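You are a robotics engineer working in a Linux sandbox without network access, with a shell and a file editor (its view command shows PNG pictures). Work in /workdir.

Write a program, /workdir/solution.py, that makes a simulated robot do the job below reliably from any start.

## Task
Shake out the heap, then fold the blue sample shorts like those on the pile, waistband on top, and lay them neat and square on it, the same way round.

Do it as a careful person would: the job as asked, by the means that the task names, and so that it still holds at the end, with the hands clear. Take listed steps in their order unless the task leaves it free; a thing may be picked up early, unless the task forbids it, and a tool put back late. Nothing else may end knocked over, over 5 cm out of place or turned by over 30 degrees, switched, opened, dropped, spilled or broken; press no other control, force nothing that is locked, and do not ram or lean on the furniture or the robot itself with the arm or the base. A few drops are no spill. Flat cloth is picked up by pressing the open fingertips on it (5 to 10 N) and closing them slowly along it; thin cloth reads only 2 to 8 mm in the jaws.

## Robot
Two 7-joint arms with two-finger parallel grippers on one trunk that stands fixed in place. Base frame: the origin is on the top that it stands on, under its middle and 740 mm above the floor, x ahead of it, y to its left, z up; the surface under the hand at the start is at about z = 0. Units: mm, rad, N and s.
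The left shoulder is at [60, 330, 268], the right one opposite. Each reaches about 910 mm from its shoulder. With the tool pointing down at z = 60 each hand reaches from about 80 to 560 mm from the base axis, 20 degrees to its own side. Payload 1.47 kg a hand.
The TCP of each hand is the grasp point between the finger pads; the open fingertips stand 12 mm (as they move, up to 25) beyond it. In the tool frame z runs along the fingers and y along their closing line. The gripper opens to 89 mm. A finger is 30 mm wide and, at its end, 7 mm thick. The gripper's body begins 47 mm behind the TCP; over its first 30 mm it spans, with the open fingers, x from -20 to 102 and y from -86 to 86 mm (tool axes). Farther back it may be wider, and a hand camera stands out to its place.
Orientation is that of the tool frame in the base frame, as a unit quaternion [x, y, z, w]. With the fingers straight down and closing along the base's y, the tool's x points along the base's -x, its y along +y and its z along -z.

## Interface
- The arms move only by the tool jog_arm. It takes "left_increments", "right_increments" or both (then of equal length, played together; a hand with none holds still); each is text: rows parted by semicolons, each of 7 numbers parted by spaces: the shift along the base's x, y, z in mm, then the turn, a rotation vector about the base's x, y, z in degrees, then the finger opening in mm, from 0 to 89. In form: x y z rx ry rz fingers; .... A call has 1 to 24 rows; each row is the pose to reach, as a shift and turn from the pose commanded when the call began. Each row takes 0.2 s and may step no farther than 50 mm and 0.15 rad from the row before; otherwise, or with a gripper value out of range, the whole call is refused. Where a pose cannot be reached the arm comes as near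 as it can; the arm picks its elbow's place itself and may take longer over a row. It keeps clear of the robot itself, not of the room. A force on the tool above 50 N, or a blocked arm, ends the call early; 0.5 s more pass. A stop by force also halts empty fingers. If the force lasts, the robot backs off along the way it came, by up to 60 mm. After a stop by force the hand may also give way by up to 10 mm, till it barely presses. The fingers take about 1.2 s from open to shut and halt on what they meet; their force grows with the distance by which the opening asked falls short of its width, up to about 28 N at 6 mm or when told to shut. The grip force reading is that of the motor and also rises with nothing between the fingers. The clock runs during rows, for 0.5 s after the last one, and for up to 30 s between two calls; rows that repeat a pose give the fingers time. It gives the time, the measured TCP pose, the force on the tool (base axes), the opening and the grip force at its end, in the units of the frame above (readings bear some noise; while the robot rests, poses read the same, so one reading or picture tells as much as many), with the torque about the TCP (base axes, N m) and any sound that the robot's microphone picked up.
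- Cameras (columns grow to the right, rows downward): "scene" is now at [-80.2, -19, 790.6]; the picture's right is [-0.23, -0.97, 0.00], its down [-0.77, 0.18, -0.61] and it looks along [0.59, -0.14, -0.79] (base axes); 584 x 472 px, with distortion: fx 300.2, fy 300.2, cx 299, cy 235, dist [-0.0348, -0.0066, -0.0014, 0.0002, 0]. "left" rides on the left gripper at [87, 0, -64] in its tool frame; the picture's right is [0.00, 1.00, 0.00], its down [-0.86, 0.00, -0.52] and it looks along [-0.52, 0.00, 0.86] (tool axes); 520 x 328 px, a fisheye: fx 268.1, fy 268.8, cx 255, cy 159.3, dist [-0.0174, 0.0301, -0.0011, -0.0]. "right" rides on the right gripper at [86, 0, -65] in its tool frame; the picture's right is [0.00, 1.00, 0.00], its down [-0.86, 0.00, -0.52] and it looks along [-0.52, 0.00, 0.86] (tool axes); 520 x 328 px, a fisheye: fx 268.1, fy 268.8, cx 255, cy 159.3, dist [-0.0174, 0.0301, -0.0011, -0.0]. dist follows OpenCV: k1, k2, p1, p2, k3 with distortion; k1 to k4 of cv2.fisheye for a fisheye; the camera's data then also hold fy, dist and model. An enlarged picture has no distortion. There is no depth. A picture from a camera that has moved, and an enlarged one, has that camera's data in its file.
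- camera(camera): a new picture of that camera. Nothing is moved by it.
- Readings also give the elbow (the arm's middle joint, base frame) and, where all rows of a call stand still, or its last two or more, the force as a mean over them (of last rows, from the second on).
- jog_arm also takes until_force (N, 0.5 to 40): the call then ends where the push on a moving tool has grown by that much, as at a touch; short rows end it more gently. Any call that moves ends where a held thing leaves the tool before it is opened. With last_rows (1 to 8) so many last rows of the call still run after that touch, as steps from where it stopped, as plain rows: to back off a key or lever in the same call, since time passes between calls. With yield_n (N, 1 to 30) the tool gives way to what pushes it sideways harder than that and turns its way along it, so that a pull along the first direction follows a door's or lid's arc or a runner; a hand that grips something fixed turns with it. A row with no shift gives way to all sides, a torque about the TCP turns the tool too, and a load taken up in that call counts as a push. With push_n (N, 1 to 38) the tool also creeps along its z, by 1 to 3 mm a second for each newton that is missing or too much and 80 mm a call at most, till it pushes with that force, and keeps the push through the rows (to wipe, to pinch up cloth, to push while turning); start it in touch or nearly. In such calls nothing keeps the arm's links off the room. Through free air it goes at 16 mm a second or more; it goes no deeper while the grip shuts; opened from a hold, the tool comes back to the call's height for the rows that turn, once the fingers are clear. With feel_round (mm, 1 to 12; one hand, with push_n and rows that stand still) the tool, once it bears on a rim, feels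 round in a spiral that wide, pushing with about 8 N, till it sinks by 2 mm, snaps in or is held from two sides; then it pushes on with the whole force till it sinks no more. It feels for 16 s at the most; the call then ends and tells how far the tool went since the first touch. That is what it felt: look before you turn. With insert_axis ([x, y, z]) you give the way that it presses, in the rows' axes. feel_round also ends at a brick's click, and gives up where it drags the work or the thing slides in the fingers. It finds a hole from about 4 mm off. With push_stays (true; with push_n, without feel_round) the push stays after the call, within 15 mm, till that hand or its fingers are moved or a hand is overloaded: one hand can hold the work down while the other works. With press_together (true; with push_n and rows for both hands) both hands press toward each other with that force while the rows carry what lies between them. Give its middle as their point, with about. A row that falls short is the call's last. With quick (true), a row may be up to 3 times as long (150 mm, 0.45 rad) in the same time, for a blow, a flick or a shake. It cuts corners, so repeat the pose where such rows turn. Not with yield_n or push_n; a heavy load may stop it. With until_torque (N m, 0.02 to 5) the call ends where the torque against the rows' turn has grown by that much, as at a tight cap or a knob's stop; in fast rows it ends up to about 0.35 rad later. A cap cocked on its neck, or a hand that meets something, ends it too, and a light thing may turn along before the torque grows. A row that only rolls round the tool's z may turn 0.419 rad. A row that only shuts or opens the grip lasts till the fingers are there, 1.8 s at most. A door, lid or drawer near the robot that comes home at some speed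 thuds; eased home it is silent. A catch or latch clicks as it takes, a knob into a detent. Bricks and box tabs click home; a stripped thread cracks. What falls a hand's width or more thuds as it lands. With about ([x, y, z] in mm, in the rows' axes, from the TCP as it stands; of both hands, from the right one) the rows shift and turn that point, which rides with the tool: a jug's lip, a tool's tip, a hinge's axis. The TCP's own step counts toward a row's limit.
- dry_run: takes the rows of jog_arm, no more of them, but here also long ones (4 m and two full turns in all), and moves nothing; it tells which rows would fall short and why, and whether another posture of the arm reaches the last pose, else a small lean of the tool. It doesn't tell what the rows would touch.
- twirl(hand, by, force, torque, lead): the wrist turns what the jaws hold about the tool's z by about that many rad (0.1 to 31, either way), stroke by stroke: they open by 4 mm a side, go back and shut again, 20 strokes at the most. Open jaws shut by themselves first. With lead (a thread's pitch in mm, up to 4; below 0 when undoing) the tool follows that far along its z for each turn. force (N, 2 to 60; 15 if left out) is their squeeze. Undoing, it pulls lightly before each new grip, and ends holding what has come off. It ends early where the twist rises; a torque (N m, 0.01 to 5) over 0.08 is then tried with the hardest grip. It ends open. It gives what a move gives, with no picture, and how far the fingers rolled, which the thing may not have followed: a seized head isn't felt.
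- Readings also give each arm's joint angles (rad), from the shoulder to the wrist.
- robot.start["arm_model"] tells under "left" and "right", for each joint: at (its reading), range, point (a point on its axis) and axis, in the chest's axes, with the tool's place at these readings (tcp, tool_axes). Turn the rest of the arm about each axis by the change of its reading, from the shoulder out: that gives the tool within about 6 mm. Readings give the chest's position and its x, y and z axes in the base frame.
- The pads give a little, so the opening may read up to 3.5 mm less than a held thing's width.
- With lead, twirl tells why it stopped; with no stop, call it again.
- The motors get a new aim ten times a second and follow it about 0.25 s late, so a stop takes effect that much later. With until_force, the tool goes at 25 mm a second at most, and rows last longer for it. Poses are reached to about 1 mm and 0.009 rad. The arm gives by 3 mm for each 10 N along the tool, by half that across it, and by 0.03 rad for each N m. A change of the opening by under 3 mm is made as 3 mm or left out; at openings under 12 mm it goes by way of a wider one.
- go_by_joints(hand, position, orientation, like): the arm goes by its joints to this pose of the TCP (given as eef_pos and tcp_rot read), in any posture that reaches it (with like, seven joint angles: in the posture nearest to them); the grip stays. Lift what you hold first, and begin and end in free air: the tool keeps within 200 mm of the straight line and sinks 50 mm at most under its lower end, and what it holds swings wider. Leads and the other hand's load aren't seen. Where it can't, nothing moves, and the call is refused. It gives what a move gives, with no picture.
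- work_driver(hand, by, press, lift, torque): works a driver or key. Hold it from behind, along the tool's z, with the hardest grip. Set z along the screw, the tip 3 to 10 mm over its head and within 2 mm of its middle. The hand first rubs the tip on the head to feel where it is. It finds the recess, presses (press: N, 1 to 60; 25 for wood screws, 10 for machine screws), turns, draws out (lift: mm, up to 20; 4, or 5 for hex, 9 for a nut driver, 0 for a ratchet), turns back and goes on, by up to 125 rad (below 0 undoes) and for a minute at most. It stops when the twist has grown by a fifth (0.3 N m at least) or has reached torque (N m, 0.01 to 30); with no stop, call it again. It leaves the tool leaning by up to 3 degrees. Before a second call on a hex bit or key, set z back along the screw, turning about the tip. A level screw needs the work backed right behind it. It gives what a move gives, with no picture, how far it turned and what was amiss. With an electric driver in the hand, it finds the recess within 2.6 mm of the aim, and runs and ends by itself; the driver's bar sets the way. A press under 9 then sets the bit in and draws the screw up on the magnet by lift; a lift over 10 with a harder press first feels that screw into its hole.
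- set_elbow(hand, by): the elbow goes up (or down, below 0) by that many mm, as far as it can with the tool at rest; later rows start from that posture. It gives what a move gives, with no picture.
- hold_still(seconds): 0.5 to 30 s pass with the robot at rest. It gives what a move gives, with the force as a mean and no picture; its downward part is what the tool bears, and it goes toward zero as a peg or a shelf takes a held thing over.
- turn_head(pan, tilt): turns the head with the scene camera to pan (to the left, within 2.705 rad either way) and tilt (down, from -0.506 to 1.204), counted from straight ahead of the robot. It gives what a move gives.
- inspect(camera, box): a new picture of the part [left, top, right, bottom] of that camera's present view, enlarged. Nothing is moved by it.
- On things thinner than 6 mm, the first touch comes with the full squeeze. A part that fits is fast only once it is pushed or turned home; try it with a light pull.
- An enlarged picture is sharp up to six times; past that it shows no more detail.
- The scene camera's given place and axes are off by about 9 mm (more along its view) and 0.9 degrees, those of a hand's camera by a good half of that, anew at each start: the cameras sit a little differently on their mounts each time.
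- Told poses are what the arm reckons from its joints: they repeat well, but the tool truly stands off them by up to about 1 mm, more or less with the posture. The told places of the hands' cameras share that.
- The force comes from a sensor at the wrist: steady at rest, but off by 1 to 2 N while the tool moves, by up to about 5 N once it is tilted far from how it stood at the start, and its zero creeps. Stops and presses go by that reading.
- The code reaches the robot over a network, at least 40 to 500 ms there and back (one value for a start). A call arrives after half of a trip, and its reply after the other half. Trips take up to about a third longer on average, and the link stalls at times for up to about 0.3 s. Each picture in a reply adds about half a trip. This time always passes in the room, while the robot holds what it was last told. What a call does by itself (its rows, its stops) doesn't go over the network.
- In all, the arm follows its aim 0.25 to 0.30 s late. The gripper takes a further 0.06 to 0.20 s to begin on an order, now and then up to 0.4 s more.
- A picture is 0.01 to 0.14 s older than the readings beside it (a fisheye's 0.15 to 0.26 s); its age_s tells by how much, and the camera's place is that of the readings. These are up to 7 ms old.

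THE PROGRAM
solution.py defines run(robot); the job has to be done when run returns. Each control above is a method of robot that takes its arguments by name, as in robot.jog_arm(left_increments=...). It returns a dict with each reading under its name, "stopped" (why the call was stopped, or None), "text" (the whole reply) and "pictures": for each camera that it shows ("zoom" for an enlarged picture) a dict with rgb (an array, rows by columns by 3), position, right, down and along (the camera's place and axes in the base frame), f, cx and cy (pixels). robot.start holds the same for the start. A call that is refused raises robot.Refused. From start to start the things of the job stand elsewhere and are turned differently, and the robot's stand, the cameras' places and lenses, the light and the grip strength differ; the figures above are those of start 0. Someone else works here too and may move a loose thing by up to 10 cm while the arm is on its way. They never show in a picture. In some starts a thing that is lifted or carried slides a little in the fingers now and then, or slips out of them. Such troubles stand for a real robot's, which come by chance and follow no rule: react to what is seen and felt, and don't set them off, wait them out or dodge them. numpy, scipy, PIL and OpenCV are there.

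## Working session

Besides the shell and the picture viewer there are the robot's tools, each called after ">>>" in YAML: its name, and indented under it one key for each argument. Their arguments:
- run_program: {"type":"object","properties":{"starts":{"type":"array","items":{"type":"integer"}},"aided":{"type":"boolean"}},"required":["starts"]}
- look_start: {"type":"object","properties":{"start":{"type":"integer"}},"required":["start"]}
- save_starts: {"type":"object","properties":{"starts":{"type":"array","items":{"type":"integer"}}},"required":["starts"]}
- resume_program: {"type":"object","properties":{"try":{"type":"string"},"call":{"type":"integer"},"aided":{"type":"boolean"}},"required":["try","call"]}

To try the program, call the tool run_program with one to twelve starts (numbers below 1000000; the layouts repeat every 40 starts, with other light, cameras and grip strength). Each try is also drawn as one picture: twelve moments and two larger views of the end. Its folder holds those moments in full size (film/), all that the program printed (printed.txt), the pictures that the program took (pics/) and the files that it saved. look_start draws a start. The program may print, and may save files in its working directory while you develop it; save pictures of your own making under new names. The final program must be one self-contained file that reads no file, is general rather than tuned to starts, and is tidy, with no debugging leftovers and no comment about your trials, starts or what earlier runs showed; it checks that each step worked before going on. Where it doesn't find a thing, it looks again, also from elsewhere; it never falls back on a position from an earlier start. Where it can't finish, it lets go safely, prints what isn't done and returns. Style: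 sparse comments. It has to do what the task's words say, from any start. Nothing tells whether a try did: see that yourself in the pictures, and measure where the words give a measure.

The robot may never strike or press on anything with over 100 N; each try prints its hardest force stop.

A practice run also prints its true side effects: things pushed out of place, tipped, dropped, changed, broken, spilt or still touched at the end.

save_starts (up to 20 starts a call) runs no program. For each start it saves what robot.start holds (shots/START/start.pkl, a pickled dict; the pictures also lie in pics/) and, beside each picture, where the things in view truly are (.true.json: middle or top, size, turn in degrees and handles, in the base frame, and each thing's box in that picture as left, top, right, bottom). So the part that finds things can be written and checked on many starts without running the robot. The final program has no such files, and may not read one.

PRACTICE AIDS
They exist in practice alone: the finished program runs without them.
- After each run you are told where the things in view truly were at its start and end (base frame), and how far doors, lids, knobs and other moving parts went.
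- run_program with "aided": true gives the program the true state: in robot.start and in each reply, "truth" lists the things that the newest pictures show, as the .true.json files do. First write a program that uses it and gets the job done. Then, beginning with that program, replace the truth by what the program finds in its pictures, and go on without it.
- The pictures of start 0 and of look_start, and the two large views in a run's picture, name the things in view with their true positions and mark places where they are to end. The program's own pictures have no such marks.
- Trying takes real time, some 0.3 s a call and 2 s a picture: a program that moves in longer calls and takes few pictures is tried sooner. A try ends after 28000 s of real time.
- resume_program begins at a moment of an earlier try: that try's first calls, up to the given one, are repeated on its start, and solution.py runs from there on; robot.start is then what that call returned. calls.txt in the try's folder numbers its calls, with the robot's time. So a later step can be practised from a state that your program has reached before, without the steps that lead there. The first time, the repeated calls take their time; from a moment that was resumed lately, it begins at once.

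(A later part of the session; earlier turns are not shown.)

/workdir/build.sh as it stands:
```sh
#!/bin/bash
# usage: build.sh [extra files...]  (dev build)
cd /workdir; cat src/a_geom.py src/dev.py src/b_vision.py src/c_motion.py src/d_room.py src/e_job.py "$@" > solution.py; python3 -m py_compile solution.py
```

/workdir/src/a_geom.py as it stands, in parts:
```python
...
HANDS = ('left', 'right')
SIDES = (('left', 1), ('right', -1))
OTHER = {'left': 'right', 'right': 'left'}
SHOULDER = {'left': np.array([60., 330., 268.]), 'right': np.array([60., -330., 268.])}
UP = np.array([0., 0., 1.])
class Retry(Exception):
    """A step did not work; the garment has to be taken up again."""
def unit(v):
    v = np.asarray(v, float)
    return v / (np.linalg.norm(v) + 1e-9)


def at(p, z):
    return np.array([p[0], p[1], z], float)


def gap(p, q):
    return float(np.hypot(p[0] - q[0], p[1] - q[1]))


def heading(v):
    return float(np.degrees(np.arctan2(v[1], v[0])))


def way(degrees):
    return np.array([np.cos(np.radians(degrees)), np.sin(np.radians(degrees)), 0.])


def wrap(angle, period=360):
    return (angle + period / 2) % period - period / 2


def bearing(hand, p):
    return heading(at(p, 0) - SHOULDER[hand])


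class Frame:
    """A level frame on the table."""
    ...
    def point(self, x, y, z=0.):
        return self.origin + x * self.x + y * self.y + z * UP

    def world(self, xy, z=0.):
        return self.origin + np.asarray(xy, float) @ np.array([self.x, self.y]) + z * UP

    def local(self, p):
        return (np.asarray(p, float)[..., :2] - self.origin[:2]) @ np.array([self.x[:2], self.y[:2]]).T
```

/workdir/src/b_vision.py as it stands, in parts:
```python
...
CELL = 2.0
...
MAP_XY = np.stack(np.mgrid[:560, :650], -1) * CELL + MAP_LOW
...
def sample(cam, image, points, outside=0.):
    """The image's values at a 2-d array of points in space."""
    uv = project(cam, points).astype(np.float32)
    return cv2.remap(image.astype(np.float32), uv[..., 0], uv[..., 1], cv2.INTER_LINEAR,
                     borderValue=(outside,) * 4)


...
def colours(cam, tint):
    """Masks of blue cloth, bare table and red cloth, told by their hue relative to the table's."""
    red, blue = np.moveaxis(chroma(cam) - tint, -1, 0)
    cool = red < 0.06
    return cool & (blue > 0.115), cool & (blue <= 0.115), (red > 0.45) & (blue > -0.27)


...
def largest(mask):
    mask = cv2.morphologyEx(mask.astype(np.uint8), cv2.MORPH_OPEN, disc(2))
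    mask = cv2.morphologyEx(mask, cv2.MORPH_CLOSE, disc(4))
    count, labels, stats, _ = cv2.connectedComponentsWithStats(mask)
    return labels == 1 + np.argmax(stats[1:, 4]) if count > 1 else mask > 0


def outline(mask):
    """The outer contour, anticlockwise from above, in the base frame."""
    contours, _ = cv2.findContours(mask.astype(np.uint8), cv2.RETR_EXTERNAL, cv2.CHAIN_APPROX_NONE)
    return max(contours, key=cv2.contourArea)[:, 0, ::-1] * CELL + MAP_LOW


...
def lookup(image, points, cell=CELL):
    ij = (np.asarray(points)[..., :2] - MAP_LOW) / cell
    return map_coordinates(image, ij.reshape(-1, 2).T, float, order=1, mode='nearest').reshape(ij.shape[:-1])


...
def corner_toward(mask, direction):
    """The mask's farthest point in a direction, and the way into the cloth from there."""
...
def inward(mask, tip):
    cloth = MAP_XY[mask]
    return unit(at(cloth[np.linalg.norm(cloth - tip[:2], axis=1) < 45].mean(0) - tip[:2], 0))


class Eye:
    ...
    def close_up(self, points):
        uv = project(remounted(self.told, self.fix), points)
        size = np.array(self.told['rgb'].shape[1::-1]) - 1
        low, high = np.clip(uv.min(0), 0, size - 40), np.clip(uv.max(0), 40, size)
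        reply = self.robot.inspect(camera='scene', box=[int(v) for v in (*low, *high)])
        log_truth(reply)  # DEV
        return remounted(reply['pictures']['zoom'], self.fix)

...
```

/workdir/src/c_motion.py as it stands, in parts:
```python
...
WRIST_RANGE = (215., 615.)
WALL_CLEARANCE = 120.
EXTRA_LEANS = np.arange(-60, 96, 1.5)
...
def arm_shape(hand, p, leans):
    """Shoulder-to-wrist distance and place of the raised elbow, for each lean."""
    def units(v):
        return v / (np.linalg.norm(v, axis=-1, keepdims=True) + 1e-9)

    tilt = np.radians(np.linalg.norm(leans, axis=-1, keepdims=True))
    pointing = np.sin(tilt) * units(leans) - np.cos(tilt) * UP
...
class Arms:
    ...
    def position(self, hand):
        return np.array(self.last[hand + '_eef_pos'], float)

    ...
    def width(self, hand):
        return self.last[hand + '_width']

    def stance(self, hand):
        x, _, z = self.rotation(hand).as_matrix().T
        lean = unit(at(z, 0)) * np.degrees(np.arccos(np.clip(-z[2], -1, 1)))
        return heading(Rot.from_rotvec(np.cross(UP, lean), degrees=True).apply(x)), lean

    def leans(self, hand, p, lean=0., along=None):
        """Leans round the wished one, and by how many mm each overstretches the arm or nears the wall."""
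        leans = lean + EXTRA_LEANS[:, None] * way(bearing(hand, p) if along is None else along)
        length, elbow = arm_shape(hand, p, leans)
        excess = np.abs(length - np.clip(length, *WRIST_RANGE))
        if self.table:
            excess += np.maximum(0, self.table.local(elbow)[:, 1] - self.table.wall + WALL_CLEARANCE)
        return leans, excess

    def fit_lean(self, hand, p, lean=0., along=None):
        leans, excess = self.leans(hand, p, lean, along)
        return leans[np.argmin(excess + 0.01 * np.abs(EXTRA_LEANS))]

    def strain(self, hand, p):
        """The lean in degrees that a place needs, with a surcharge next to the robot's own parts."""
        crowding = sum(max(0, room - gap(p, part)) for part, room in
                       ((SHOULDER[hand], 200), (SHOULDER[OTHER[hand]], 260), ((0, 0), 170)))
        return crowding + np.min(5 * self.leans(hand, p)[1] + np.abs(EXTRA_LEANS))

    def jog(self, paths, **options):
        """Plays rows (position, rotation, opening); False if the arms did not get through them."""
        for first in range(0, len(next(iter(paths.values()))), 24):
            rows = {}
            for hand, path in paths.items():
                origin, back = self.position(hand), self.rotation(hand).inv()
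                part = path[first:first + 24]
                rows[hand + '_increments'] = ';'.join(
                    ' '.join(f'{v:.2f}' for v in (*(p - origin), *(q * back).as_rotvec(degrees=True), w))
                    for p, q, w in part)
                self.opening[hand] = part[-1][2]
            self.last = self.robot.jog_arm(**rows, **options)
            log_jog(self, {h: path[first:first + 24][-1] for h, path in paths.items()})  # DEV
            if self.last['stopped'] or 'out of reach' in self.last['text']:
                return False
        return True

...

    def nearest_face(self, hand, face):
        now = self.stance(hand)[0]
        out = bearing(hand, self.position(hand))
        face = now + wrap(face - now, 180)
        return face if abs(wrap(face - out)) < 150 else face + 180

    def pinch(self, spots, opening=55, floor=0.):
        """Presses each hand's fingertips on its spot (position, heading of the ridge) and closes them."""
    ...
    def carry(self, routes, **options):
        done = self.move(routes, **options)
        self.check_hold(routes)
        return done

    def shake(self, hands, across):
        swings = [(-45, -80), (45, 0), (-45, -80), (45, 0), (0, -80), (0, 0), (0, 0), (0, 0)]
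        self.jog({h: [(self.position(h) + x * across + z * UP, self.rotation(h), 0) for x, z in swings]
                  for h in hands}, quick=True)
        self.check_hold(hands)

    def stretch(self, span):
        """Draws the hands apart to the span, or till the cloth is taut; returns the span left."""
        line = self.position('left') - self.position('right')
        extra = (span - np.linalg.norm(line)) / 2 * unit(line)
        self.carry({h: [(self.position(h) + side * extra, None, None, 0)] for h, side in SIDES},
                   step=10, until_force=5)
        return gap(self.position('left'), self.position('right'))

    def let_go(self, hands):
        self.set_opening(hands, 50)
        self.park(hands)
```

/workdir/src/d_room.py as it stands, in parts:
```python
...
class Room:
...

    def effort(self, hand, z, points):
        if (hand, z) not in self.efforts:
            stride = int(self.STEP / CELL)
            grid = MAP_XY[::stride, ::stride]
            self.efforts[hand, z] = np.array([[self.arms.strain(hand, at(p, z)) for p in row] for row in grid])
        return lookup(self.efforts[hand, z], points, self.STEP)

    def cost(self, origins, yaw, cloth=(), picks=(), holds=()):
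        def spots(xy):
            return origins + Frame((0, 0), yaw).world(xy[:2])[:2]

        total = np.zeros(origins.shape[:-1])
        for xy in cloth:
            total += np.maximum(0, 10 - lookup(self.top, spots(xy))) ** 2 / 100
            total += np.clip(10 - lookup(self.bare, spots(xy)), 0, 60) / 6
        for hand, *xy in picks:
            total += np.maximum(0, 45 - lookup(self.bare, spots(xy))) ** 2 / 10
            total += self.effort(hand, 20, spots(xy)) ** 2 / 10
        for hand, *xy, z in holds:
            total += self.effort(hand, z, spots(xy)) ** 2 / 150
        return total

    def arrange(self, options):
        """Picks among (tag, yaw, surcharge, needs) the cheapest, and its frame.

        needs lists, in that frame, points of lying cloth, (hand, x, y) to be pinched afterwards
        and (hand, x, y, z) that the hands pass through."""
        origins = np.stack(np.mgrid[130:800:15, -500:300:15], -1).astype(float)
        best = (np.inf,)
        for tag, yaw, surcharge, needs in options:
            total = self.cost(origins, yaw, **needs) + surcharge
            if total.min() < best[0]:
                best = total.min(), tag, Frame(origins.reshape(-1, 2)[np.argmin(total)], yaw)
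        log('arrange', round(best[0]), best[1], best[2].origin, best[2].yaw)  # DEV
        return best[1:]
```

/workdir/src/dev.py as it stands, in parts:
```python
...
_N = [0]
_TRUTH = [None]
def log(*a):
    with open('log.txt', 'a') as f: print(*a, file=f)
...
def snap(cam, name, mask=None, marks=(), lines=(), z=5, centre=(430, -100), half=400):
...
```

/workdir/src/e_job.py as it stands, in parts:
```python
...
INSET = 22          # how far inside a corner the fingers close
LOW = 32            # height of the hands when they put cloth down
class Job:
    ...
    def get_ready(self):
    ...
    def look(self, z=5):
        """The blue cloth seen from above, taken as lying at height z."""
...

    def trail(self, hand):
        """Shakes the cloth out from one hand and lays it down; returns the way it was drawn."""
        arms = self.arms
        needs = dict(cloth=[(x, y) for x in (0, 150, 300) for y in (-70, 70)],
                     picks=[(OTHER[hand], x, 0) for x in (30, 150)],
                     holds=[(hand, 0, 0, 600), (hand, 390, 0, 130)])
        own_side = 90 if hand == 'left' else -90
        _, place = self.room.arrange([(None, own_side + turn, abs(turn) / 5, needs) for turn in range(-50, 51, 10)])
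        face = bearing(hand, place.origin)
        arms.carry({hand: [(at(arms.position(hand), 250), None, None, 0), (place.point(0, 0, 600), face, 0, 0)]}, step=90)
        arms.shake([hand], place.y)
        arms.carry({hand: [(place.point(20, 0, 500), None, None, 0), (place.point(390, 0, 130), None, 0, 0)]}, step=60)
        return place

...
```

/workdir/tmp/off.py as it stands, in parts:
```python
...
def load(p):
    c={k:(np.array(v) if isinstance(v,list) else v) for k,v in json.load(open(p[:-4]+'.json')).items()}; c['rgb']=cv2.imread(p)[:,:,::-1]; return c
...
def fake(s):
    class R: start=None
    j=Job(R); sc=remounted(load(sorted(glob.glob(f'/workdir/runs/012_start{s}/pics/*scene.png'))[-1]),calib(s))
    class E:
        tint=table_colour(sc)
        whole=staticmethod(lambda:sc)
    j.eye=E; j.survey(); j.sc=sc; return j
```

View /workdir/tmp/a.jpg

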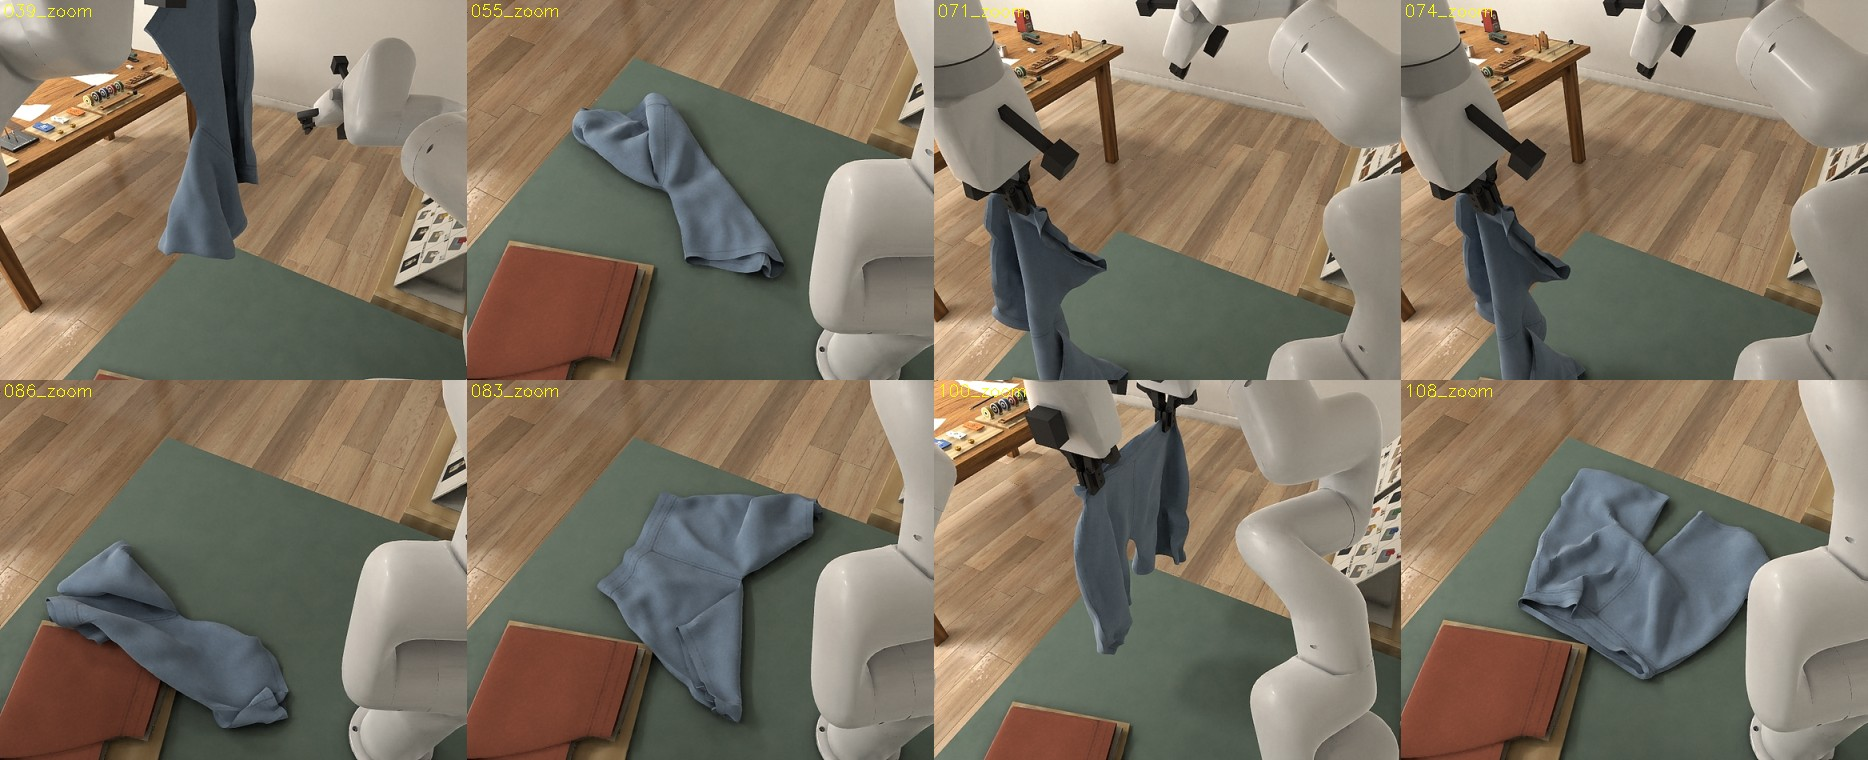

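```bash
cd /workdir; python3 -c "
import pickle
s=pickle.load(open('shots/0/start.pkl','rb'))
m=s['arm_model']
for h in m: print(h, m[h] if h=='right' else '')
"; grep -n "open\|truth" runs/011_start0/printed.txt | tail -8 | cut -c1-400; tail -40 runs/011_start0/solution.py
```

```text
left 
right {'at': [-1.2521, -0.37036, 0.77877, 2.12058, 0.27105, 1.30236, 2.55848], 'range': [[-3.05433, 3.05433], [-2.02458, 2.05949], [-3.05433, 3.05433], [-0.05236, 3.15905], [-3.05433, 3.05433], [-1.65806, 3.10669], [-3.05433, 3.05433]], 'point': [[60.0, -330.0, 0.0], [60.0, -330.0, 0.0], [26.8, -229.3, 273.2], [72.7, -250.8, 286.7], [376.4, -426.0, 267.1], [376.4, -426.0, 267.1], [439.9, -467.4, 170.0]], 'axis': [[0.0, 0.0, 1.0], [0.9496, 0.3133, 0.0], [-0.1134, 0.3437, 0.9322], [0.4708, 0.8448, -0.2542], [0.8052, -0.5292, -0.2674], [0.5501, 0.8351, 0.0039], [0.0003, 0.0044, -1.0]], 'slides': [False, False, False, False, False, False, False], 'tcp': [440.0, -466.7, 20.2], 'tool_axes': [[-1.0, -0.0005, -0.0003], [-0.0005, 1.0, 0.0044], [0.0003, 0.0044, -1.0]]}
1:  truth {'centre': [416.0, -211.0, 10.0], 'own_corners': [[156.0, -135.0, 14.0], [489.0, -473.0, 2.0], [619.0, -175.0, 8.0], [446.0, -21.0, 1.0]], 'neck': [498.0, -84.0, 11.0], 'top_z': 46.0, 'lies_open': 0.65}
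16:  truth {'centre': [502.0, -169.0, 285.0], 'own_corners': [[385.0, -137.0, 82.0], [570.0, -319.0, 94.0], [590.0, -247.0, 460.0], [443.0, -62.0, 435.0]], 'neck': [550.0, -121.0, 407.0], 'top_z': 477.0, 'lies_open': 0.17}
17:  truth {'centre': [501.0, -170.0, 285.0], 'own_corners': [[380.0, -142.0, 84.0], [570.0, -320.0, 94.0], [590.0, -247.0, 460.0], [442.0, -62.0, 434.0]], 'neck': [549.0, -121.0, 406.0], 'top_z': 477.0, 'lies_open': 0.17}
21:  truth {'centre': [519.0, -153.0, 332.0], 'own_corners': [[407.0, -77.0, 125.0], [600.0, -289.0, 133.0], [596.0, -248.0, 505.0], [442.0, -59.0, 492.0]], 'neck': [557.0, -119.0, 461.0], 'top_z': 522.0, 'lies_open': 0.16}
22:  truth {'centre': [518.0, -153.0, 332.0], 'own_corners': [[403.0, -77.0, 126.0], [598.0, -286.0, 133.0], [596.0, -248.0, 505.0], [442.0, -58.0, 491.0]], 'neck': [555.0, -118.0, 462.0], 'top_z': 522.0, 'lies_open': 0.16}
32:  truth {'centre': [429.0, -196.0, 8.0], 'own_corners': [[658.0, -168.0, 2.0], [384.0, -391.0, 2.0], [225.0, -146.0, 15.0], [405.0, -6.0, 21.0]], 'neck': [339.0, -70.0, 4.0], 'top_z': 39.0, 'lies_open': 0.8}
33:  truth {'centre': [429.0, -196.0, 8.0], 'own_corners': [[658.0, -168.0, 2.0], [384.0, -391.0, 2.0], [225.0, -146.0, 15.0], [405.0, -6.0, 21.0]], 'neck': [339.0, -70.0, 4.0], 'top_z': 39.0, 'lies_open': 0.8}
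                prev=mid
            cur=nxt
        for h in tg: paths[h]+=paths[h][-1:]*hold
        return s.jog(paths,**kw)
    def outward(s,h,p,face): a=azi(h,p); return a+wrap(face-a,180)
    def park(s,hs=HANDS):
        P={'right':np.array([640,-440,380.]),'left':np.array([450,420,380.])}
        s.move(step=120,kw=dict(quick=True),hold=1,**{h:[(s.p(h)*[1,1,0]+[0,0,max(170,s.p(h)[2])],None,None,None),(P[h],azi(h,P[h]),0,89)] for h in hs})
    def pinch(s,tg,w=55,push=7):
        f={h:s.outward(h,p,d+90) for h,(p,d) in tg.items()}
        s.move(**{h:[([*tg[h][0][:2],z],f[h],s.fit_lean(h,[*tg[h][0][:2],min(z,60)],0,f[h]),w) for z in (130,45)] for h in tg})
        for h in tg: s.move(step=10,kw=dict(until_force=4),**{h:([*tg[h][0][:2],0],None,None,w)})
        s.jog({h:[(s.p(h),s.q(h),x) for x in list(np.linspace(w,0,7))+[0,0]] for h in tg},push_n=push)
    def grip(s,hs,w): s.jog({h:[(s.p(h),s.q(h),w)] for h in hs})
def truth(r):
    for t in r.get('truth',[]):
        if 'blue' in t['name']: print('  truth',{k:t[k] for k in ('centre','own_corners','neck','top_z','lies_open')}); return t
def look(b,c='scene'): return truth(b.r.camera(camera=c))
def zoom(b,box,c='scene'): return truth(b.r.inspect(camera=c,box=box))
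def run(robot):
    b=B(robot,[817,-157],135); T=b.T
    oc=np.array(look(b)['own_corners']); R,L=oc[2],oc[3]; u=unit((L-R)*[1,1,0]); v=np.cross(UP,u)
    b.pinch({'left':(L-u*18+v*18,heading(v)),'right':(R+u*18+v*18,heading(v))},w=60)
    b.move(left=(b.p('left')+[-30,-30,150],None,None,0),right=(b.p('right')+[-30,-30,150],None,None,0))
    b.move(left=(T(330,230,470),-45,0,0),right=(T(110,230,470),-45,0,0))
    for i in range(3):
        b.move(step=8,left=(b.p('left')+b.e1*9,None,None,0),right=(b.p('right')-b.e1*9,None,None,0))
        if np.linalg.norm(np.array(b.last['left_contact_force'])[:2]-b.last['right_contact_force'][:2])>6: break
    robot.turn_head(pan=-0.3,tilt=0.75)
    look(b); zoom(b,[150,100,450,380])
    b.jog({h:[(b.p(h)+b.e2*x+z*UP,b.q(h),0) for x,z in ((-40,-30),(0,60),(40,-30),(0,60),(-40,-30),(0,60),(0,0),(0,0))] for h in HANDS},quick=True)
    look(b); zoom(b,[150,100,450,380])
    d=np.linalg.norm(b.p('left')-b.p('right'))/2-3; print(d)
    b.move(left=(T(200+d*.7,260-d*.7,470),-90,0,0),right=(T(200-d*.7,260+d*.7,470),-90,0,0))
    pa=((100,440),(60,385),(400,35))
    b.move(left=[(T(a,290-d,z),-135,0,0) for a,z in pa],right=[(T(a,290+d,z),-135,0,0) for a,z in pa])
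    b.grip(HANDS,50)
    b.park()
    robot.turn_head(pan=-0.3,tilt=0.98)
    t=look(b); zoom(b,[180,120,420,340])
```

```bash
cd /workdir; python3 - <<'EOF'
import re
p='src/c_motion.py'; s=open(p).read()
s=s.replace("WALL_CLEARANCE = 120.","WALL_CLEARANCE = 160.")
a=s.index("    def leans(self"); b=s.index("    def jog(self")
s=s[:a]+'''    def leans(self, hand, p, lean=0., along=None):
        """Leans round the wished one, and by how many mm each overstretches the arm or nears the wall."""
        p = np.asarray(p, float)[..., None, :]
        out = unit((p - SHOULDER[hand]) * [1, 1, 0]) if along is None else way(along)
        leans = lean + EXTRA_LEANS[:, None] * out
        length, elbow = arm_shape(hand, p, leans)
        excess = np.abs(length - np.clip(length, *WRIST_RANGE))
        if self.table:
            excess += np.maximum(0, self.table.local(elbow)[..., 1] - self.table.wall + WALL_CLEARANCE)
        return leans, excess

    def fit_lean(self, hand, p, lean=0., along=None):
        leans, excess = self.leans(hand, p, lean, along)
        return leans[np.argmin(excess + 0.01 * np.abs(EXTRA_LEANS))]

    def strain(self, hand, p):
        """The lean in degrees that places need, with a surcharge next to the robot's own parts."""
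        parts = ((SHOULDER[hand], 200), (SHOULDER[OTHER[hand]], 260), (np.zeros(3), 170))
        crowding = sum(np.maximum(0, room - np.linalg.norm((p - part)[..., :2], axis=-1)) for part, room in parts)
        return crowding + np.min(5 * self.leans(hand, p)[1] + np.abs(EXTRA_LEANS), axis=-1)

'''+s[b:]
s=s.replace('''    def units(v):
        return v / (np.linalg.norm(v, axis=-1, keepdims=True) + 1e-9)

''','').replace('units(','unit(')
a=s.index("    def nearest_face"); b=s.index("    def pinch")
s=s[:a]+'''    def span(self):
        return gap(self.position('left'), self.position('right'))

    def across(self, place, stations, **options):
        """Carries with both hands through stations (x, left y, right y, z), the grips turning with their line."""
        turn = wrap(place.yaw + 90 - heading(self.position('left') - self.position('right')))
        routes = {}
        for index, hand in enumerate(HANDS):
            routes[hand] = []
            for x, *ys, z in stations:
                p = place.point(x, ys[index], z)
                twist = wrap(self.stance(hand)[0] - bearing(hand, self.position(hand)))
                twist += turn - wrap(bearing(hand, p) - bearing(hand, self.position(hand)))
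                routes[hand].append((p, bearing(hand, p) + np.clip(twist, -150, 150), 0, 0))
        return self.carry(routes, **options)

'''+s[b:]
s=s.replace("        return gap(self.position('left'), self.position('right'))\n\n    def let_go","        return self.span()\n\n    def let_go")
open(p,'w').write(s)
p='src/a_geom.py'; s=open(p).read()
s=s.replace("return v / (np.linalg.norm(v) + 1e-9)","return v / (np.linalg.norm(v, axis=-1, keepdims=True) + 1e-9)")
open(p,'w').write(s)
p='src/d_room.py'; s=open(p).read()
a=s.index("    def effort"); b=s.index("    def arrange")
s=s[:a]+'''    def effort(self, hand, z, points):
        z = 50 * round(z / 50)
        if (hand, z) not in self.efforts:
            stride = int(self.STEP / CELL)
            grid = MAP_XY[::stride, ::stride]
            self.efforts[hand, z] = self.arms.strain(hand, np.dstack([grid, np.full(grid.shape[:2], z)]))
        return lookup(self.efforts[hand, z], points, self.STEP)

    def cost(self, origins, yaw, cloth=(), picks=(), holds=()):
        def spots(xy):
            return origins + Frame((0, 0), yaw).world(xy[:2])[:2]

        total = np.zeros(origins.shape[:-1])
        for xy in cloth:
            total += np.maximum(0, 30 - lookup(self.top, spots(xy))) ** 2 / 100
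            total += np.clip(20 - lookup(self.bare, spots(xy)), 0, 80) / 6
        for hand, *xy in picks:
            total += np.maximum(0, 60 - lookup(self.bare, spots(xy))) ** 2 / 10
            total += self.effort(hand, 0, spots(xy)) ** 2 / 10
        for hand, *xy, z in holds:
            total += self.effort(hand, z, spots(xy)) ** 2 / 100
        return total

'''+s[b:]
open(p,'w').write(s)
p='src/e_job.py'; s=open(p).read()
a=s.index("    def trail")
s=s[:a]+'''    def take_corner(self, hand, direction):
        mask = self.look(8)
        tip, way_in = corner_toward(mask, direction)
        snap(self.cam, 'tip', mask, [tip, tip + INSET * way_in])  # DEV
        self.arms.pinch({hand: (tip + INSET * way_in, heading(way_in))})

    def take_heap(self):
        """Pinches the most pointed part of the heap's rim that a hand reaches well; returns that hand."""
        mask = self.look(15)
        edge = outline(mask)
        fill = lookup(cv2.blur(mask.astype(np.float32), (41, 41)), edge)
        cost = [100 * fill + self.room.cost(edge, 0, picks=[(hand, 0, 0)]) + 10 * (hand == 'right') for hand in HANDS]
        hand, index = np.unravel_index(np.argmin(cost), np.shape(cost))
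        way_in = inward(mask, edge[index])
        snap(self.cam, 'heap', mask, [edge[index]], z=15)  # DEV
        self.arms.pinch({HANDS[hand]: (at(edge[index], 0) + INSET * way_in, heading(way_in))})
        return HANDS[hand]

    def draw_out(self, hand):
        """Shakes the cloth from one hand, trails it over the table and takes its tip with the other."""
        arms = self.arms
        ring = [(x, y) for x in (-130, 130) for y in (-130, 130)]
        _, above = self.room.arrange([(None, 0, 0, dict(cloth=ring, holds=[(hand, 0, 0, 600)]))])
        needs = dict(cloth=[(x, y) for x in (0, 120, 240) for y in (-70, 70)] + [(380, 0)],
                     picks=[(OTHER[hand], x, 0) for x in (-40, 140)],
                     holds=[(hand, 0, 0, 550), (hand, 190, 0, 350), (hand, 380, 0, 150)])
        own_side = 90 if hand == 'left' else -90
        _, place = self.room.arrange([(None, own_side + turn, abs(turn) / 5, needs) for turn in range(-70, 71, 10)])
        face = bearing(hand, above.origin)
        arms.carry({hand: [(at(arms.position(hand), 250), None, None, 0), (above.point(0, 0, 600), face, 0, 0)]}, step=90)
        arms.shake([hand], way(face + 90))
        arms.carry({hand: [(place.point(-20, 0, 580), None, None, 0), (place.point(380, 0, 150), None, 0, 0)]}, step=60)
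        self.take_corner(OTHER[hand], -place.x)

    def shake_out(self):
        """Passes the cloth from tip to tip till it hangs at full length; both hands end holding it."""
        hand = self.take_heap()
        for _ in range(5):
            self.draw_out(hand)
            length = np.linalg.norm(self.arms.position('left') - self.arms.position('right'))
            log('length', length, held(self.arms))  # DEV
            if length > 440 and max(map(self.arms.width, HANDS)) < 6:
                return
            self.arms.let_go([hand])
            hand = OTHER[hand]
        raise Retry('the heap does not come apart')

    def hang(self, z, widest):
        """Lifts the cloth with both hands, draws it taut and shakes it; returns the frame under the hands."""
        arms = self.arms
        half = min(arms.span(), widest) / 2
        needs = dict(cloth=[(x, y) for x in (-100, 100) for y in (-150, 150)],
                     holds=[(h, x, side * (half + 30), z + dz) for h, side in SIDES for x, dz in ((45, 0), (-45, -80))])
        _, place = self.room.arrange([(None, yaw, (yaw / 15) ** 2, needs) for yaw in range(-40, 41, 10)])
        arms.carry({h: [(at(arms.position(h), 160), None, None, 0)] for h in HANDS}, step=80)
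        arms.across(place, [(0, half, -half, z)], step=80, hold=1)
        half = arms.stretch(widest) / 2 - 4
        arms.across(place, [(0, half, -half, z)])
        arms.shake(HANDS, place.x)
        return place

    def hanging_shape(self, place):
        """Points (y, depth under the hands) of the hanging cloth."""
        z = self.arms.position('left')[2]
        grid = np.stack(np.mgrid[-400:400:CELL, 0:620:CELL], -1)
        points = place.origin + grid[..., :1] * place.y + (z - grid[..., 1:]) * UP
        cam = self.eye.close_up(points[::40, ::40].reshape(-1, 3))
        mask = largest(sample(cam, colours(cam, self.eye.tint)[0], points) > 0.5)
        snap_hang(cam, place, z, points, self.arms)  # DEV
        return grid[mask]

    def change_grip(self, hand, y, depth, length, direction):
        """Lays the corner that hangs at (y, depth) on the table and takes it with the hand."""
        arms = self.arms
        keeper, side = OTHER[hand], dict(SIDES)[OTHER[hand]]
        half, low = arms.span() / 2, 120
        kept = side * half - y
        freed = -side * half - y
        slack = kept - side * min(2 * half, max(200, side * kept + 130))
        options = []
        for sign in (1, -1):
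            start, end = -sign * (length - depth + 40), sign * (depth - low + 50)
            needs = dict(cloth=[(0, 0), (sign * depth / 2, kept), (sign * depth / 2, slack)],
                         picks=[(hand, x, 0) for x in (-30, 30)],
                         holds=[(keeper, start, kept, length + 30), (keeper, end, kept, low),
                                (hand, start, freed, length + 30), (hand, end, slack, low)])
            for yaw in range(-60, 61, 10):
                crossing = max(0, 120 - side * Frame((0, 0), yaw).point(end, kept)[1])
                options.append(((sign, start, end), yaw, (yaw / 15) ** 2 + crossing ** 2 / 50, needs))
        (sign, start, end), place = self.room.arrange(options)
        order = 1 if keeper == 'left' else -1
        arms.across(place, [(start, *(kept, freed)[::order], length + 30)], step=70, hold=2)
        arms.across(place, [(sign * 40, *(kept, freed)[::order], depth - 10), (end, *(kept, slack)[::order], low)], step=55)
        arms.let_go([hand])
        self.take_corner(hand, unit(-sign * direction[1] * place.x + direction[0] * place.y))

    def lay_flat(self):
        arms = self.arms
        half, length = arms.span() / 2, 385
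        options = []
        for sign in (1, -1):
            needs = dict(cloth=[(-sign * x, y * side) for x, y in ((-20, 150), (100, 0), (200, 215), (350, 245), (375, 55))
                                for side in (1, -1)],
                         picks=[(h, -sign * x, y * side) for h, side in SIDES for x, y in ((0, 130),)],
                         holds=[(h, x, half * side, z) for h, side in SIDES
                                for x, z in ((-sign * length, length), (0, 0))])
            options += [(sign, yaw, (yaw / 15) ** 2, needs) for yaw in range(-60, 61, 10)]
        sign, place = self.room.arrange(options)
        arms.across(place, [(-sign * (length + 40), half, -half, length + 30)], step=70, hold=2)
        arms.across(place, [(0, half, -half, LOW)], step=55)
        arms.let_go(HANDS)
        return place, sign


def run(robot):
    job = Job(robot)
    job.get_ready()
    arms = job.arms
    for attempt in range(2):
        try:
            job.shake_out()
            for _ in range(4):
                place = job.hang(530, 560)
                shape = job.hanging_shape(place)
                span, length = arms.span(), shape[:, 1].max()
                lowest = shape[shape[:, 1] > length - 10].mean(0)
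                kinds = held(arms)
                log('hang', 'span', span, 'length', length, 'lowest', lowest, 'area', len(shape) * 4, kinds)
                if kinds == 'WW':
                    job.lay_flat()
                    snap_now(job, 'flat')
                    return
                if span > 440:
                    job.change_grip('right' if lowest[0] > 0 else 'left', *lowest, length, (0, 1))
                elif 'W' in kinds:
                    keeper, side = SIDES[kinds.index('W')]
                    job.change_grip(OTHER[keeper], side * (span / 2 + 40), 270, min(length, 470), (side * 0.93, 0.36))
                else:
                    job.change_grip('right' if lowest[0] > 0 else 'left', *lowest, length, (0, 1))
            return
        except Retry as e:
            log('RETRY', e)
            arms.let_go(HANDS)
'''
open(p,'w').write(s)
p='src/dev.py'; s=open(p).read()
s+='''def held(arms):
    t = arms.last.get('truth') or []
    t = [x for x in t if 'blue' in x['name']] or [_TRUTH[0]]
    if not t[0]: return '??'
    c = np.array(t[0]['own_corners']); out = ''
    for h in HANDS:
        d = np.linalg.norm(c - arms.position(h), axis=1)
        out += 'HHWW'[np.argmin(d)] if d.min() < 60 else '-'
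    return out
def snap_now(job, name):
    m = job.look(); snap(job.cam, name, m)
def snap_hang(cam, place, z, points, arms):
    im = sample(cam, cam['rgb'], points).transpose(1, 0, 2)[:, ::-1, ::-1]
    im = np.clip(im * 150 / max(60, np.percentile(im[im > 0], 80)), 0, 255).astype(np.uint8)
    im = cv2.copyMakeBorder(cv2.resize(im, None, fx=2, fy=2), 100, 80, 0, 0, cv2.BORDER_CONSTANT)
    t = _TRUTH[0]
    if t:
        for i, p in enumerate(t['own_corners']):
            x, y = place.local(p); q = (int(400 - y), int(100 + z - p[2]))
            cv2.circle(im, q, 5, (0, 0, 255) if i < 2 else (255, 0, 255), -1); cv2.putText(im, '%d' % x, q, 0, 0.8, (255, 255, 255), 2)
    cv2.putText(im, 'span %d %s w %.1f %.1f' % (arms.span(), held(arms), arms.width('left'), arms.width('right')), (5, 60), 0, 0.9, (0, 255, 255), 2)
    _N[0] += 1
    cv2.imwrite('v%02d_hang.jpg' % _N[0], im)
    import pickle
    pickle.dump({**cam, 'rgb': cv2.imencode('.png', cam['rgb'])[1], 'truth': t, 'place': (place.origin, place.yaw), 'z': z, 'span': arms.span()}, open('v%02d_hang.pkl' % _N[0], 'wb'))
'''
open(p,'w').write(s)
EOF
./build.sh
cat > tmp/t1.py <<'EOF'
exec(open('/workdir/tmp/off.py').read())
class FA(Arms):
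    pass
for s in (0,1,22,3,39):
    print('==',s); j=fake(s); A=j.arms
    A.carry=lambda *a,**k:None; A.shake=lambda *a:None; A.across=lambda pl,st,**k:print('    ',[ (pl.point(x,a,z).astype(int).tolist(),pl.point(x,b,z).astype(int).tolist()) for x,a,b,z in st]); A.let_go=lambda h:None; A.position=lambda h:np.array([400,0,0.]); j.take_corner=lambda *a:None
    t=_time.time()
    for h in HANDS: j.draw_out(h)
    for sp in (510,350,260):
        A.span=lambda:sp; A.stretch=lambda w:sp; print('span',sp); j.hang(530,560)
        if sp==510:
            j.change_grip('left',-100,340,340,(0,1)); j.change_grip('right',100,340,340,(0,1))
        if sp==350:
            j.change_grip('left',-215,270,470,(0,1)); j.change_grip('right',215,270,470,(0,1))
        if sp==260: j.lay_flat()
    print(_time.time()-t)
EOF
python3 tmp/t1.py | grep -v "^     \[(\[[-0-9, ]*530" | cut -c1-150
```

```text
== 0
table [ 811. -159.    0.] 135.0 790.5453813665604 pile [237. 114.   0.] 151.6507783947933 1.364232748679258
arrange 3 None [265.  85.   0.] 0.0
arrange 19 None [ 400. -230.    0.] 80.0
arrange 3 None [ 460. -215.    0.] 0.0
arrange 3 None [475. -65.   0.] -90.0
span 510
arrange 5 None [ 385. -185.    0.] 20.0
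arrange 5 (-1, 40, -270) [595. -65.   0.] 10.0
     [([572, 291, 370], [661, -210, 370])]
     [([493, 277, 330], [582, -224, 330]), ([306, 16, 120], [356, -264, 120])]
arrange 1 (1, -40, 270) [ 460. -170.    0.] 10.0
     [([393, -24, 370], [482, -526, 370])]
     [([472, -10, 330], [561, -512, 330]), ([698, 29, 120], [748, -251, 120])]
span 350
arrange 6 None [ 400. -185.    0.] 20.0
arrange 12 (1, -240, 200) [ 280. -155.    0.] -50.0
     [([424, 279, 500], [156, 54, 500])]
     [([604, 65, 260], [336, -159, 260]), ([592, -153, 120], [439, -282, 120])]
arrange 24 (1, -240, 200) [445.  -5.   0.] 40.0
     [([286, -189, 500], [511, -458, 500])]
     [([501, -9, 260], [726, -278, 260]), ([623, 92, 120], [752, -60, 120])]
span 260
arrange 7 None [ 385. -140.    0.] 30.0
arrange 24 -1 [ 280. -200.    0.] 40.0
     [([522, 172, 415], [689, -26, 415])]
     [([196, -100, 32], [363, -299, 32])]
0.7245790958404541
== 1
table [ 842. -123.    0.] 134.5 795.8900512754403 pile [232. 149.   0.] 148.878788363012 1.6836415546356327
arrange 5 None [280. 130.   0.] 0.0
arrange 14 None [ 460. -155.    0.] 90.0
arrange 20 None [520. -80.   0.] 0.0
arrange 7 None [475.  -5.   0.] -80.0
span 510
arrange 11 None [505. -80.   0.] 20.0
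arrange 6 (-1, 40, -270) [625. -20.   0.] 0.0
     [([665, 335, 370], [665, -175, 370])]
     [([585, 335, 330], [585, -175, 330]), ([355, 110, 120], [355, -175, 120])]
arrange 4 (1, -40, 270) [ 475. -155.    0.] 20.0
     [([384, -23, 370], [558, -502, 370])]
     [([459, 4, 330], [634, -474, 330]), ([675, 82, 120], [773, -184, 120])]
span 350
arrange 10 None [520. -65.   0.] 10.0
arrange 13 (1, -240, 200) [ 325. -125.    0.] -50.0
     [([469, 309, 500], [201, 84, 500])]
     [([649, 95, 260], [381, -129, 260]), ([637, -123, 120], [484, -252, 120])]
arrange 25 (1, -240, 200) [430.  40.   0.] 50.0
     [([306, -169, 500], [574, -394, 500])]
     [([486, 44, 260], [754, -180, 260]), ([589, 167, 120], [742, 38, 120])]
span 260
arrange 10 None [505. -65.   0.] 10.0
arrange 22 -1 [ 340. -200.    0.] 40.0
     [([582, 172, 415], [749, -26, 415])]
     [([256, -100, 32], [423, -299, 32])]
0.726708173751831
== 22
table [ 560. -388.    0.] 90.0 760.0 pile [314. 146.   0.] 103.5623455718337 1.8542857508091093
arrange 5 None [325. 145.   0.] 0.0
arrange 21 None [ 370. -260.    0.] 70.0
arrange 0 None [ 295. -140.    0.] 0.0
arrange 10 None [ 235. -110.    0.] -40.0
span 510
arrange 1 None [ 385. -185.    0.] 0.0
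arrange 3 (1, -40, 270) [ 355. -200.    0.] 0.0
     [([315, 155, 370], [315, -355, 370])]
     [([395, 155, 330], [395, -355, 330]), ([625, -70, 120], [625, -355, 120])]
arrange 0 (1, -40, 270) [ 355. -170.    0.] 0.0
     [([315, -15, 370], [315, -525, 370])]
     [([395, -15, 330], [395, -525, 330]), ([625, -15, 120], [625, -300, 120])]
span 350
arrange 2 None [ 385. -170.    0.] 10.0
arrange 15 (1, -240, 200) [ 265. -140.    0.] -50.0
     [([409, 294, 500], [141, 69, 500])]
     [([589, 80, 260], [321, -144, 260]), ([577, -138, 120], [424, -267, 120])]
arrange 58 (-1, 240, -200) [460. -65.   0.] -50.0
     [([583, -274, 500], [315, -499, 500])]
     [([403, -60, 260], [135, -285, 260]), ([300, 62, 120], [147, -66, 120])]
span 260
arrange 2 None [325. 130.   0.] -20.0
arrange 69 1 [ 430. -215.    0.] -30.0
     [([126, 110, 415], [-3, -115, 415])]
     [([495, -102, 32], [365, -327, 32])]
0.7351257801055908
== 3
table [ 556. -388.    0.] 90.0 756.0 pile [303. 151.   0.] 81.07514266628925 2.1050729153592513
arrange 9 None [ 310. -125.    0.] 0.0
arrange 23 None [ 325. -230.    0.] 120.0
arrange 0 None [ 310. -155.    0.] 0.0
arrange 10 None [235. -95.   0.] -40.0
span 510
arrange 0 None [ 355. -170.    0.] 0.0
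arrange 3 (1, -40, 270) [ 355. -200.    0.] 0.0
     [([315, 155, 370], [315, -355, 370])]
     [([395, 155, 330], [395, -355, 330]), ([625, -70, 120], [625, -355, 120])]
arrange 0 (1, -40, 270) [ 355. -170.    0.] 0.0
     [([315, -15, 370], [315, -525, 370])]
     [([395, -15, 330], [395, -525, 330]), ([625, -15, 120], [625, -300, 120])]
span 350
arrange 1 None [ 370. -155.    0.] 10.0
arrange 15 (1, -240, 200) [ 265. -140.    0.] -50.0
     [([409, 294, 500], [141, 69, 500])]
     [([589, 80, 260], [321, -144, 260]), ([577, -138, 120], [424, -267, 120])]
arrange 60 (-1, 240, -200) [430. -95.   0.] -50.0
     [([553, -304, 500], [285, -529, 500])]
     [([373, -90, 260], [105, -315, 260]), ([270, 32, 120], [117, -96, 120])]
span 260
arrange 2 None [ 370. -155.    0.] 10.0
arrange 41 1 [505. -20.   0.] 0.0
     [([80, 110, 415], [79, -150, 415])]
     [([505, 110, 32], [505, -150, 32])]
0.7421021461486816
== 39
table [ 809. -157.    0.] 135.0 789.1311678041873 pile [301.  83.   0.] 129.94114475352893 1.5030781268527715
arrange 1 None [280.  70.   0.] 0.0
arrange 26 None [ 370. -275.    0.] 60.0
arrange 5 None [295.  55.   0.] 0.0
arrange 7 None [ 445. -110.    0.] -90.0
span 510
arrange 6 None [ 400. -215.    0.] 20.0
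arrange 6 (-1, 40, -270) [ 565. -125.    0.] 30.0
     [([422, 202, 370], [677, -239, 370])]
     [([352, 162, 330], [607, -279, 330]), ([266, -147, 120], [408, -394, 120])]
arrange 1 (1, -40, 270) [ 460. -170.    0.] 10.0
     [([393, -24, 370], [482, -526, 370])]
     [([472, -10, 330], [561, -512, 330]), ([698, 29, 120], [748, -251, 120])]
span 350
arrange 7 None [ 400. -215.    0.] 20.0
arrange 17 (1, -240, 200) [ 310. -200.    0.] -50.0
     [([454, 234, 500], [186, 9, 500])]
     [([634, 20, 260], [366, -204, 260]), ([622, -198, 120], [469, -327, 120])]
arrange 28 (1, -240, 200) [445. -80.   0.] 50.0
     [([321, -289, 500], [589, -514, 500])]
     [([501, -75, 260], [769, -300, 260]), ([604, 47, 120], [757, -81, 120])]
span 260
arrange 5 None [310.  70.   0.] 10.0
arrange 27 -1 [ 265. -185.    0.] 40.0
     [([507, 187, 415], [674, -11, 415])]
     [([181, -85, 32], [348, -284, 32])]
0.732029914855957
```

```bash
cd /workdir; python3 - <<'EOF'
p='src/c_motion.py'; s=open(p).read()
s=s.replace("parts = ((SHOULDER[hand], 200), (SHOULDER[OTHER[hand]], 260), (np.zeros(3), 170))","parts = ((SHOULDER[hand], 200), (SHOULDER[OTHER[hand]], 280), (np.zeros(3), 200))")
open(p,'w').write(s)
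p='src/d_room.py'; s=open(p).read()
s=s.replace("            total += self.effort(hand, z, spots(xy)) ** 2 / 100\n","            effort = self.effort(hand, z, spots(xy))\n            total += effort ** 2 / 100 + np.maximum(0, effort - 40) ** 2 / 3\n")
s=s.replace("def cost(self, origins, yaw, cloth=(), picks=(), holds=()):","def cost(self, origins, yaw, cloth=(), picks=(), holds=(), under=()):")
s=s.replace("        for hand, *xy in picks:","        for xy in under:\n            total += np.maximum(0, 200 - lookup(self.bare, spots(xy))) / 5\n        for hand, *xy in picks:")
open(p,'w').write(s)
p='src/e_job.py'; s=open(p).read()
s=s.replace("""        ring = [(x, y) for x in (-130, 130) for y in (-130, 130)]
        _, above = self.room.arrange([(None, 0, 0, dict(cloth=ring, holds=[(hand, 0, 0, 600)]))])
""","""        _, above = self.room.arrange([(None, 0, 0, dict(under=[(0, 0)], holds=[(hand, 0, 0, 600)]))])
""")
s=s.replace("needs = dict(cloth=[(x, y) for x in (-100, 100) for y in (-150, 150)],","needs = dict(under=[(0, 0)],")
a=s.index("    def lay_flat")
s=s[:a]+'''    def lay_open(self, waist_hand):
        """Draws the cloth, held by a side seam, flat onto the table."""
        arms = self.arms
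        half, length, side = arms.span() / 2, 475, dict(SIDES)[waist_hand]
        spots = [(0, 195), (0, -195), (289, 276), (390, 110), (491, -57), (305, -135), (199, -165)]
        options = []
        for sign in (1, -1):
            needs = dict(cloth=[(-sign * (x - 15), y * side) for x, y in spots],
                         picks=[(h, 0, half * s) for h, s in SIDES],
                         holds=[(h, x, half * s, z) for h, s in SIDES for x, z in ((-sign * length, length), (0, 0))])
            options += [(sign, yaw, (yaw / 15) ** 2, needs) for yaw in range(-60, 61, 10)]
        sign, place = self.room.arrange(options)
        arms.across(place, [(-sign * (length + 30), half, -half, length + 30)], step=70, hold=2)
        arms.across(place, [(0, half, -half, LOW)], step=55)
        arms.let_go(HANDS)
        return place, sign


def run(robot):
    job = Job(robot)
    job.get_ready()
    arms = job.arms
    for attempt in range(2):
        try:
            job.shake_out()
            for _ in range(4):
                place = job.hang(530, 560)
                shape = job.hanging_shape(place)
                span, length = arms.span(), shape[:, 1].max()
                lowest = shape[shape[:, 1] > length - 10].mean(0)
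                kinds = held(arms)
                log('hang', 'span', span, 'length', length, 'lowest', lowest, 'area', len(shape) * 4, kinds)
                if kinds in ('WH', 'HW') and span < 400:
                    job.lay_open(HANDS[kinds.index('W')])
                    snap_now(job, 'flat')
                    return
                job.change_grip('right' if lowest[0] > 0 else 'left', *lowest, length, (0, 1))
            return
        except Retry as e:
            log('RETRY', e)
            arms.let_go(HANDS)
'''
open(p,'w').write(s)
EOF
./build.sh
sed -i "s/if sp==260: j.lay_flat()/if sp==350: j.lay_open('left'); j.lay_open('right')/; s/for sp in (510,350,260)/for sp in (510,350)/; s/j.change_grip('left',-215.*/pass/" tmp/t1.py
python3 tmp/t1.py | grep -v "^     \[(\[[-0-9, ]*530" | cut -c1-150 | grep -v "^table"
```

```text
== 0
arrange 23 None [490. -95.   0.] 0.0
arrange 19 None [ 400. -230.    0.] 80.0
arrange 3 None [ 460. -215.    0.] 0.0
arrange 3 None [475. -65.   0.] -90.0
span 510
arrange 6 None [ 460. -215.    0.] 10.0
arrange 5 (-1, 40, -270) [595. -65.   0.] 10.0
     [([572, 291, 370], [661, -210, 370])]
     [([493, 277, 330], [582, -224, 330]), ([306, 16, 120], [356, -264, 120])]
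arrange 1 (1, -40, 270) [ 460. -170.    0.] 10.0
     [([393, -24, 370], [482, -526, 370])]
     [([472, -10, 330], [561, -512, 330]), ([698, 29, 120], [748, -251, 120])]
span 350
arrange 7 None [ 475. -185.    0.] 10.0
arrange 186 1 [ 400. -110.    0.] -10.0
     [([-66, 150, 505], [-127, -194, 505])]
     [([430, 62, 32], [369, -282, 32])]
arrange 157 1 [ 550. -230.    0.] -60.0
     [([449, 294, 505], [145, 119, 505])]
     [([701, -142, 32], [398, -317, 32])]
0.6302201747894287
== 1
arrange 17 None [505. -80.   0.] 0.0
arrange 14 None [ 460. -155.    0.] 90.0
arrange 14 None [520. -65.   0.] 0.0
arrange 7 None [475.  -5.   0.] -80.0
span 510
arrange 12 None [505. -95.   0.] 20.0
arrange 6 (-1, 40, -270) [625. -20.   0.] 0.0
     [([665, 335, 370], [665, -175, 370])]
     [([585, 335, 330], [585, -175, 330]), ([355, 110, 120], [355, -175, 120])]
arrange 4 (1, -40, 270) [ 475. -155.    0.] 20.0
     [([384, -23, 370], [558, -502, 370])]
     [([459, 4, 330], [634, -474, 330]), ([675, 82, 120], [773, -184, 120])]
span 350
arrange 10 None [505. -80.   0.] 20.0
arrange 134 -1 [ 280. -200.    0.] 30.0
     [([629, 204, 505], [804, -99, 505])]
     [([192, -48, 32], [367, -351, 32])]
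arrange 125 1 [ 385. -230.    0.] 10.0
     [([-142, -145, 505], [-81, -490, 505])]
     [([354, -57, 32], [415, -402, 32])]
0.6522948741912842
== 22
arrange 18 None [ 370. -185.    0.] 0.0
arrange 22 None [ 370. -260.    0.] 70.0
arrange 3 None [ 370. -185.    0.] 0.0
arrange 13 None [ 250. -110.    0.] -40.0
span 510
arrange 3 None [ 370. -185.    0.] 0.0
arrange 3 (1, -40, 270) [ 355. -200.    0.] 0.0
     [([315, 155, 370], [315, -355, 370])]
     [([395, 155, 330], [395, -355, 330]), ([625, -70, 120], [625, -355, 120])]
arrange 0 (1, -40, 270) [ 355. -170.    0.] 0.0
     [([315, -15, 370], [315, -525, 370])]
     [([395, -15, 330], [395, -525, 330]), ([625, -15, 120], [625, -300, 120])]
span 350
arrange 4 None [ 370. -185.    0.] 10.0
arrange 179 1 [ 460. -170.    0.] -20.0
     [([45, 167, 505], [-74, -161, 505])]
     [([519, -5, 32], [400, -334, 32])]
arrange 69 1 [430. 265.   0.] 30.0
     [([-94, 164, 505], [80, -139, 505])]
     [([342, 416, 32], [517, 113, 32])]
0.6519241333007812
== 3
arrange 19 None [ 355. -185.    0.] 0.0
arrange 24 None [ 385. -200.    0.] 70.0
arrange 5 None [ 355. -185.    0.] 0.0
arrange 10 None [235. -80.   0.] -40.0
span 510
arrange 4 None [ 355. -185.    0.] 0.0
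arrange 3 (1, -40, 270) [ 355. -200.    0.] 0.0
     [([315, 155, 370], [315, -355, 370])]
     [([395, 155, 330], [395, -355, 330]), ([625, -70, 120], [625, -355, 120])]
arrange 0 (1, -40, 270) [ 355. -170.    0.] 0.0
     [([315, -15, 370], [315, -525, 370])]
     [([395, -15, 330], [395, -525, 330]), ([625, -15, 120], [625, -300, 120])]
span 350
arrange 5 None [ 355. -185.    0.] 10.0
arrange 188 1 [ 445. -170.    0.] -20.0
     [([30, 167, 505], [-89, -161, 505])]
     [([504, -5, 32], [385, -334, 32])]
arrange 45 1 [415. 250.   0.] 30.0
     [([-109, 149, 505], [65, -154, 505])]
     [([327, 401, 32], [502, 98, 32])]
0.6496949195861816
== 39
arrange 31 None [250. 295.   0.] 0.0
arrange 29 None [ 370. -245.    0.] 70.0
arrange 6 None [ 460. -230.    0.] 0.0
arrange 7 None [ 445. -110.    0.] -90.0
span 510
arrange 9 None [ 460. -230.    0.] 10.0
arrange 6 (-1, 40, -270) [ 580. -110.    0.] 30.0
     [([437, 217, 370], [692, -224, 370])]
     [([367, 177, 330], [622, -264, 330]), ([281, -132, 120], [423, -379, 120])]
arrange 1 (1, -40, 270) [ 460. -170.    0.] 10.0
     [([393, -24, 370], [482, -526, 370])]
     [([472, -10, 330], [561, -512, 330]), ([698, 29, 120], [748, -251, 120])]
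span 350
arrange 11 None [ 460. -230.    0.] 10.0
arrange 200 -1 [ 265. -200.    0.] 30.0
     [([614, 204, 505], [789, -99, 505])]
     [([177, -48, 32], [352, -351, 32])]
arrange 160 1 [ 550. -230.    0.] -60.0
     [([449, 294, 505], [145, 119, 505])]
     [([701, -142, 32], [398, -317, 32])]
0.669135332107544
```

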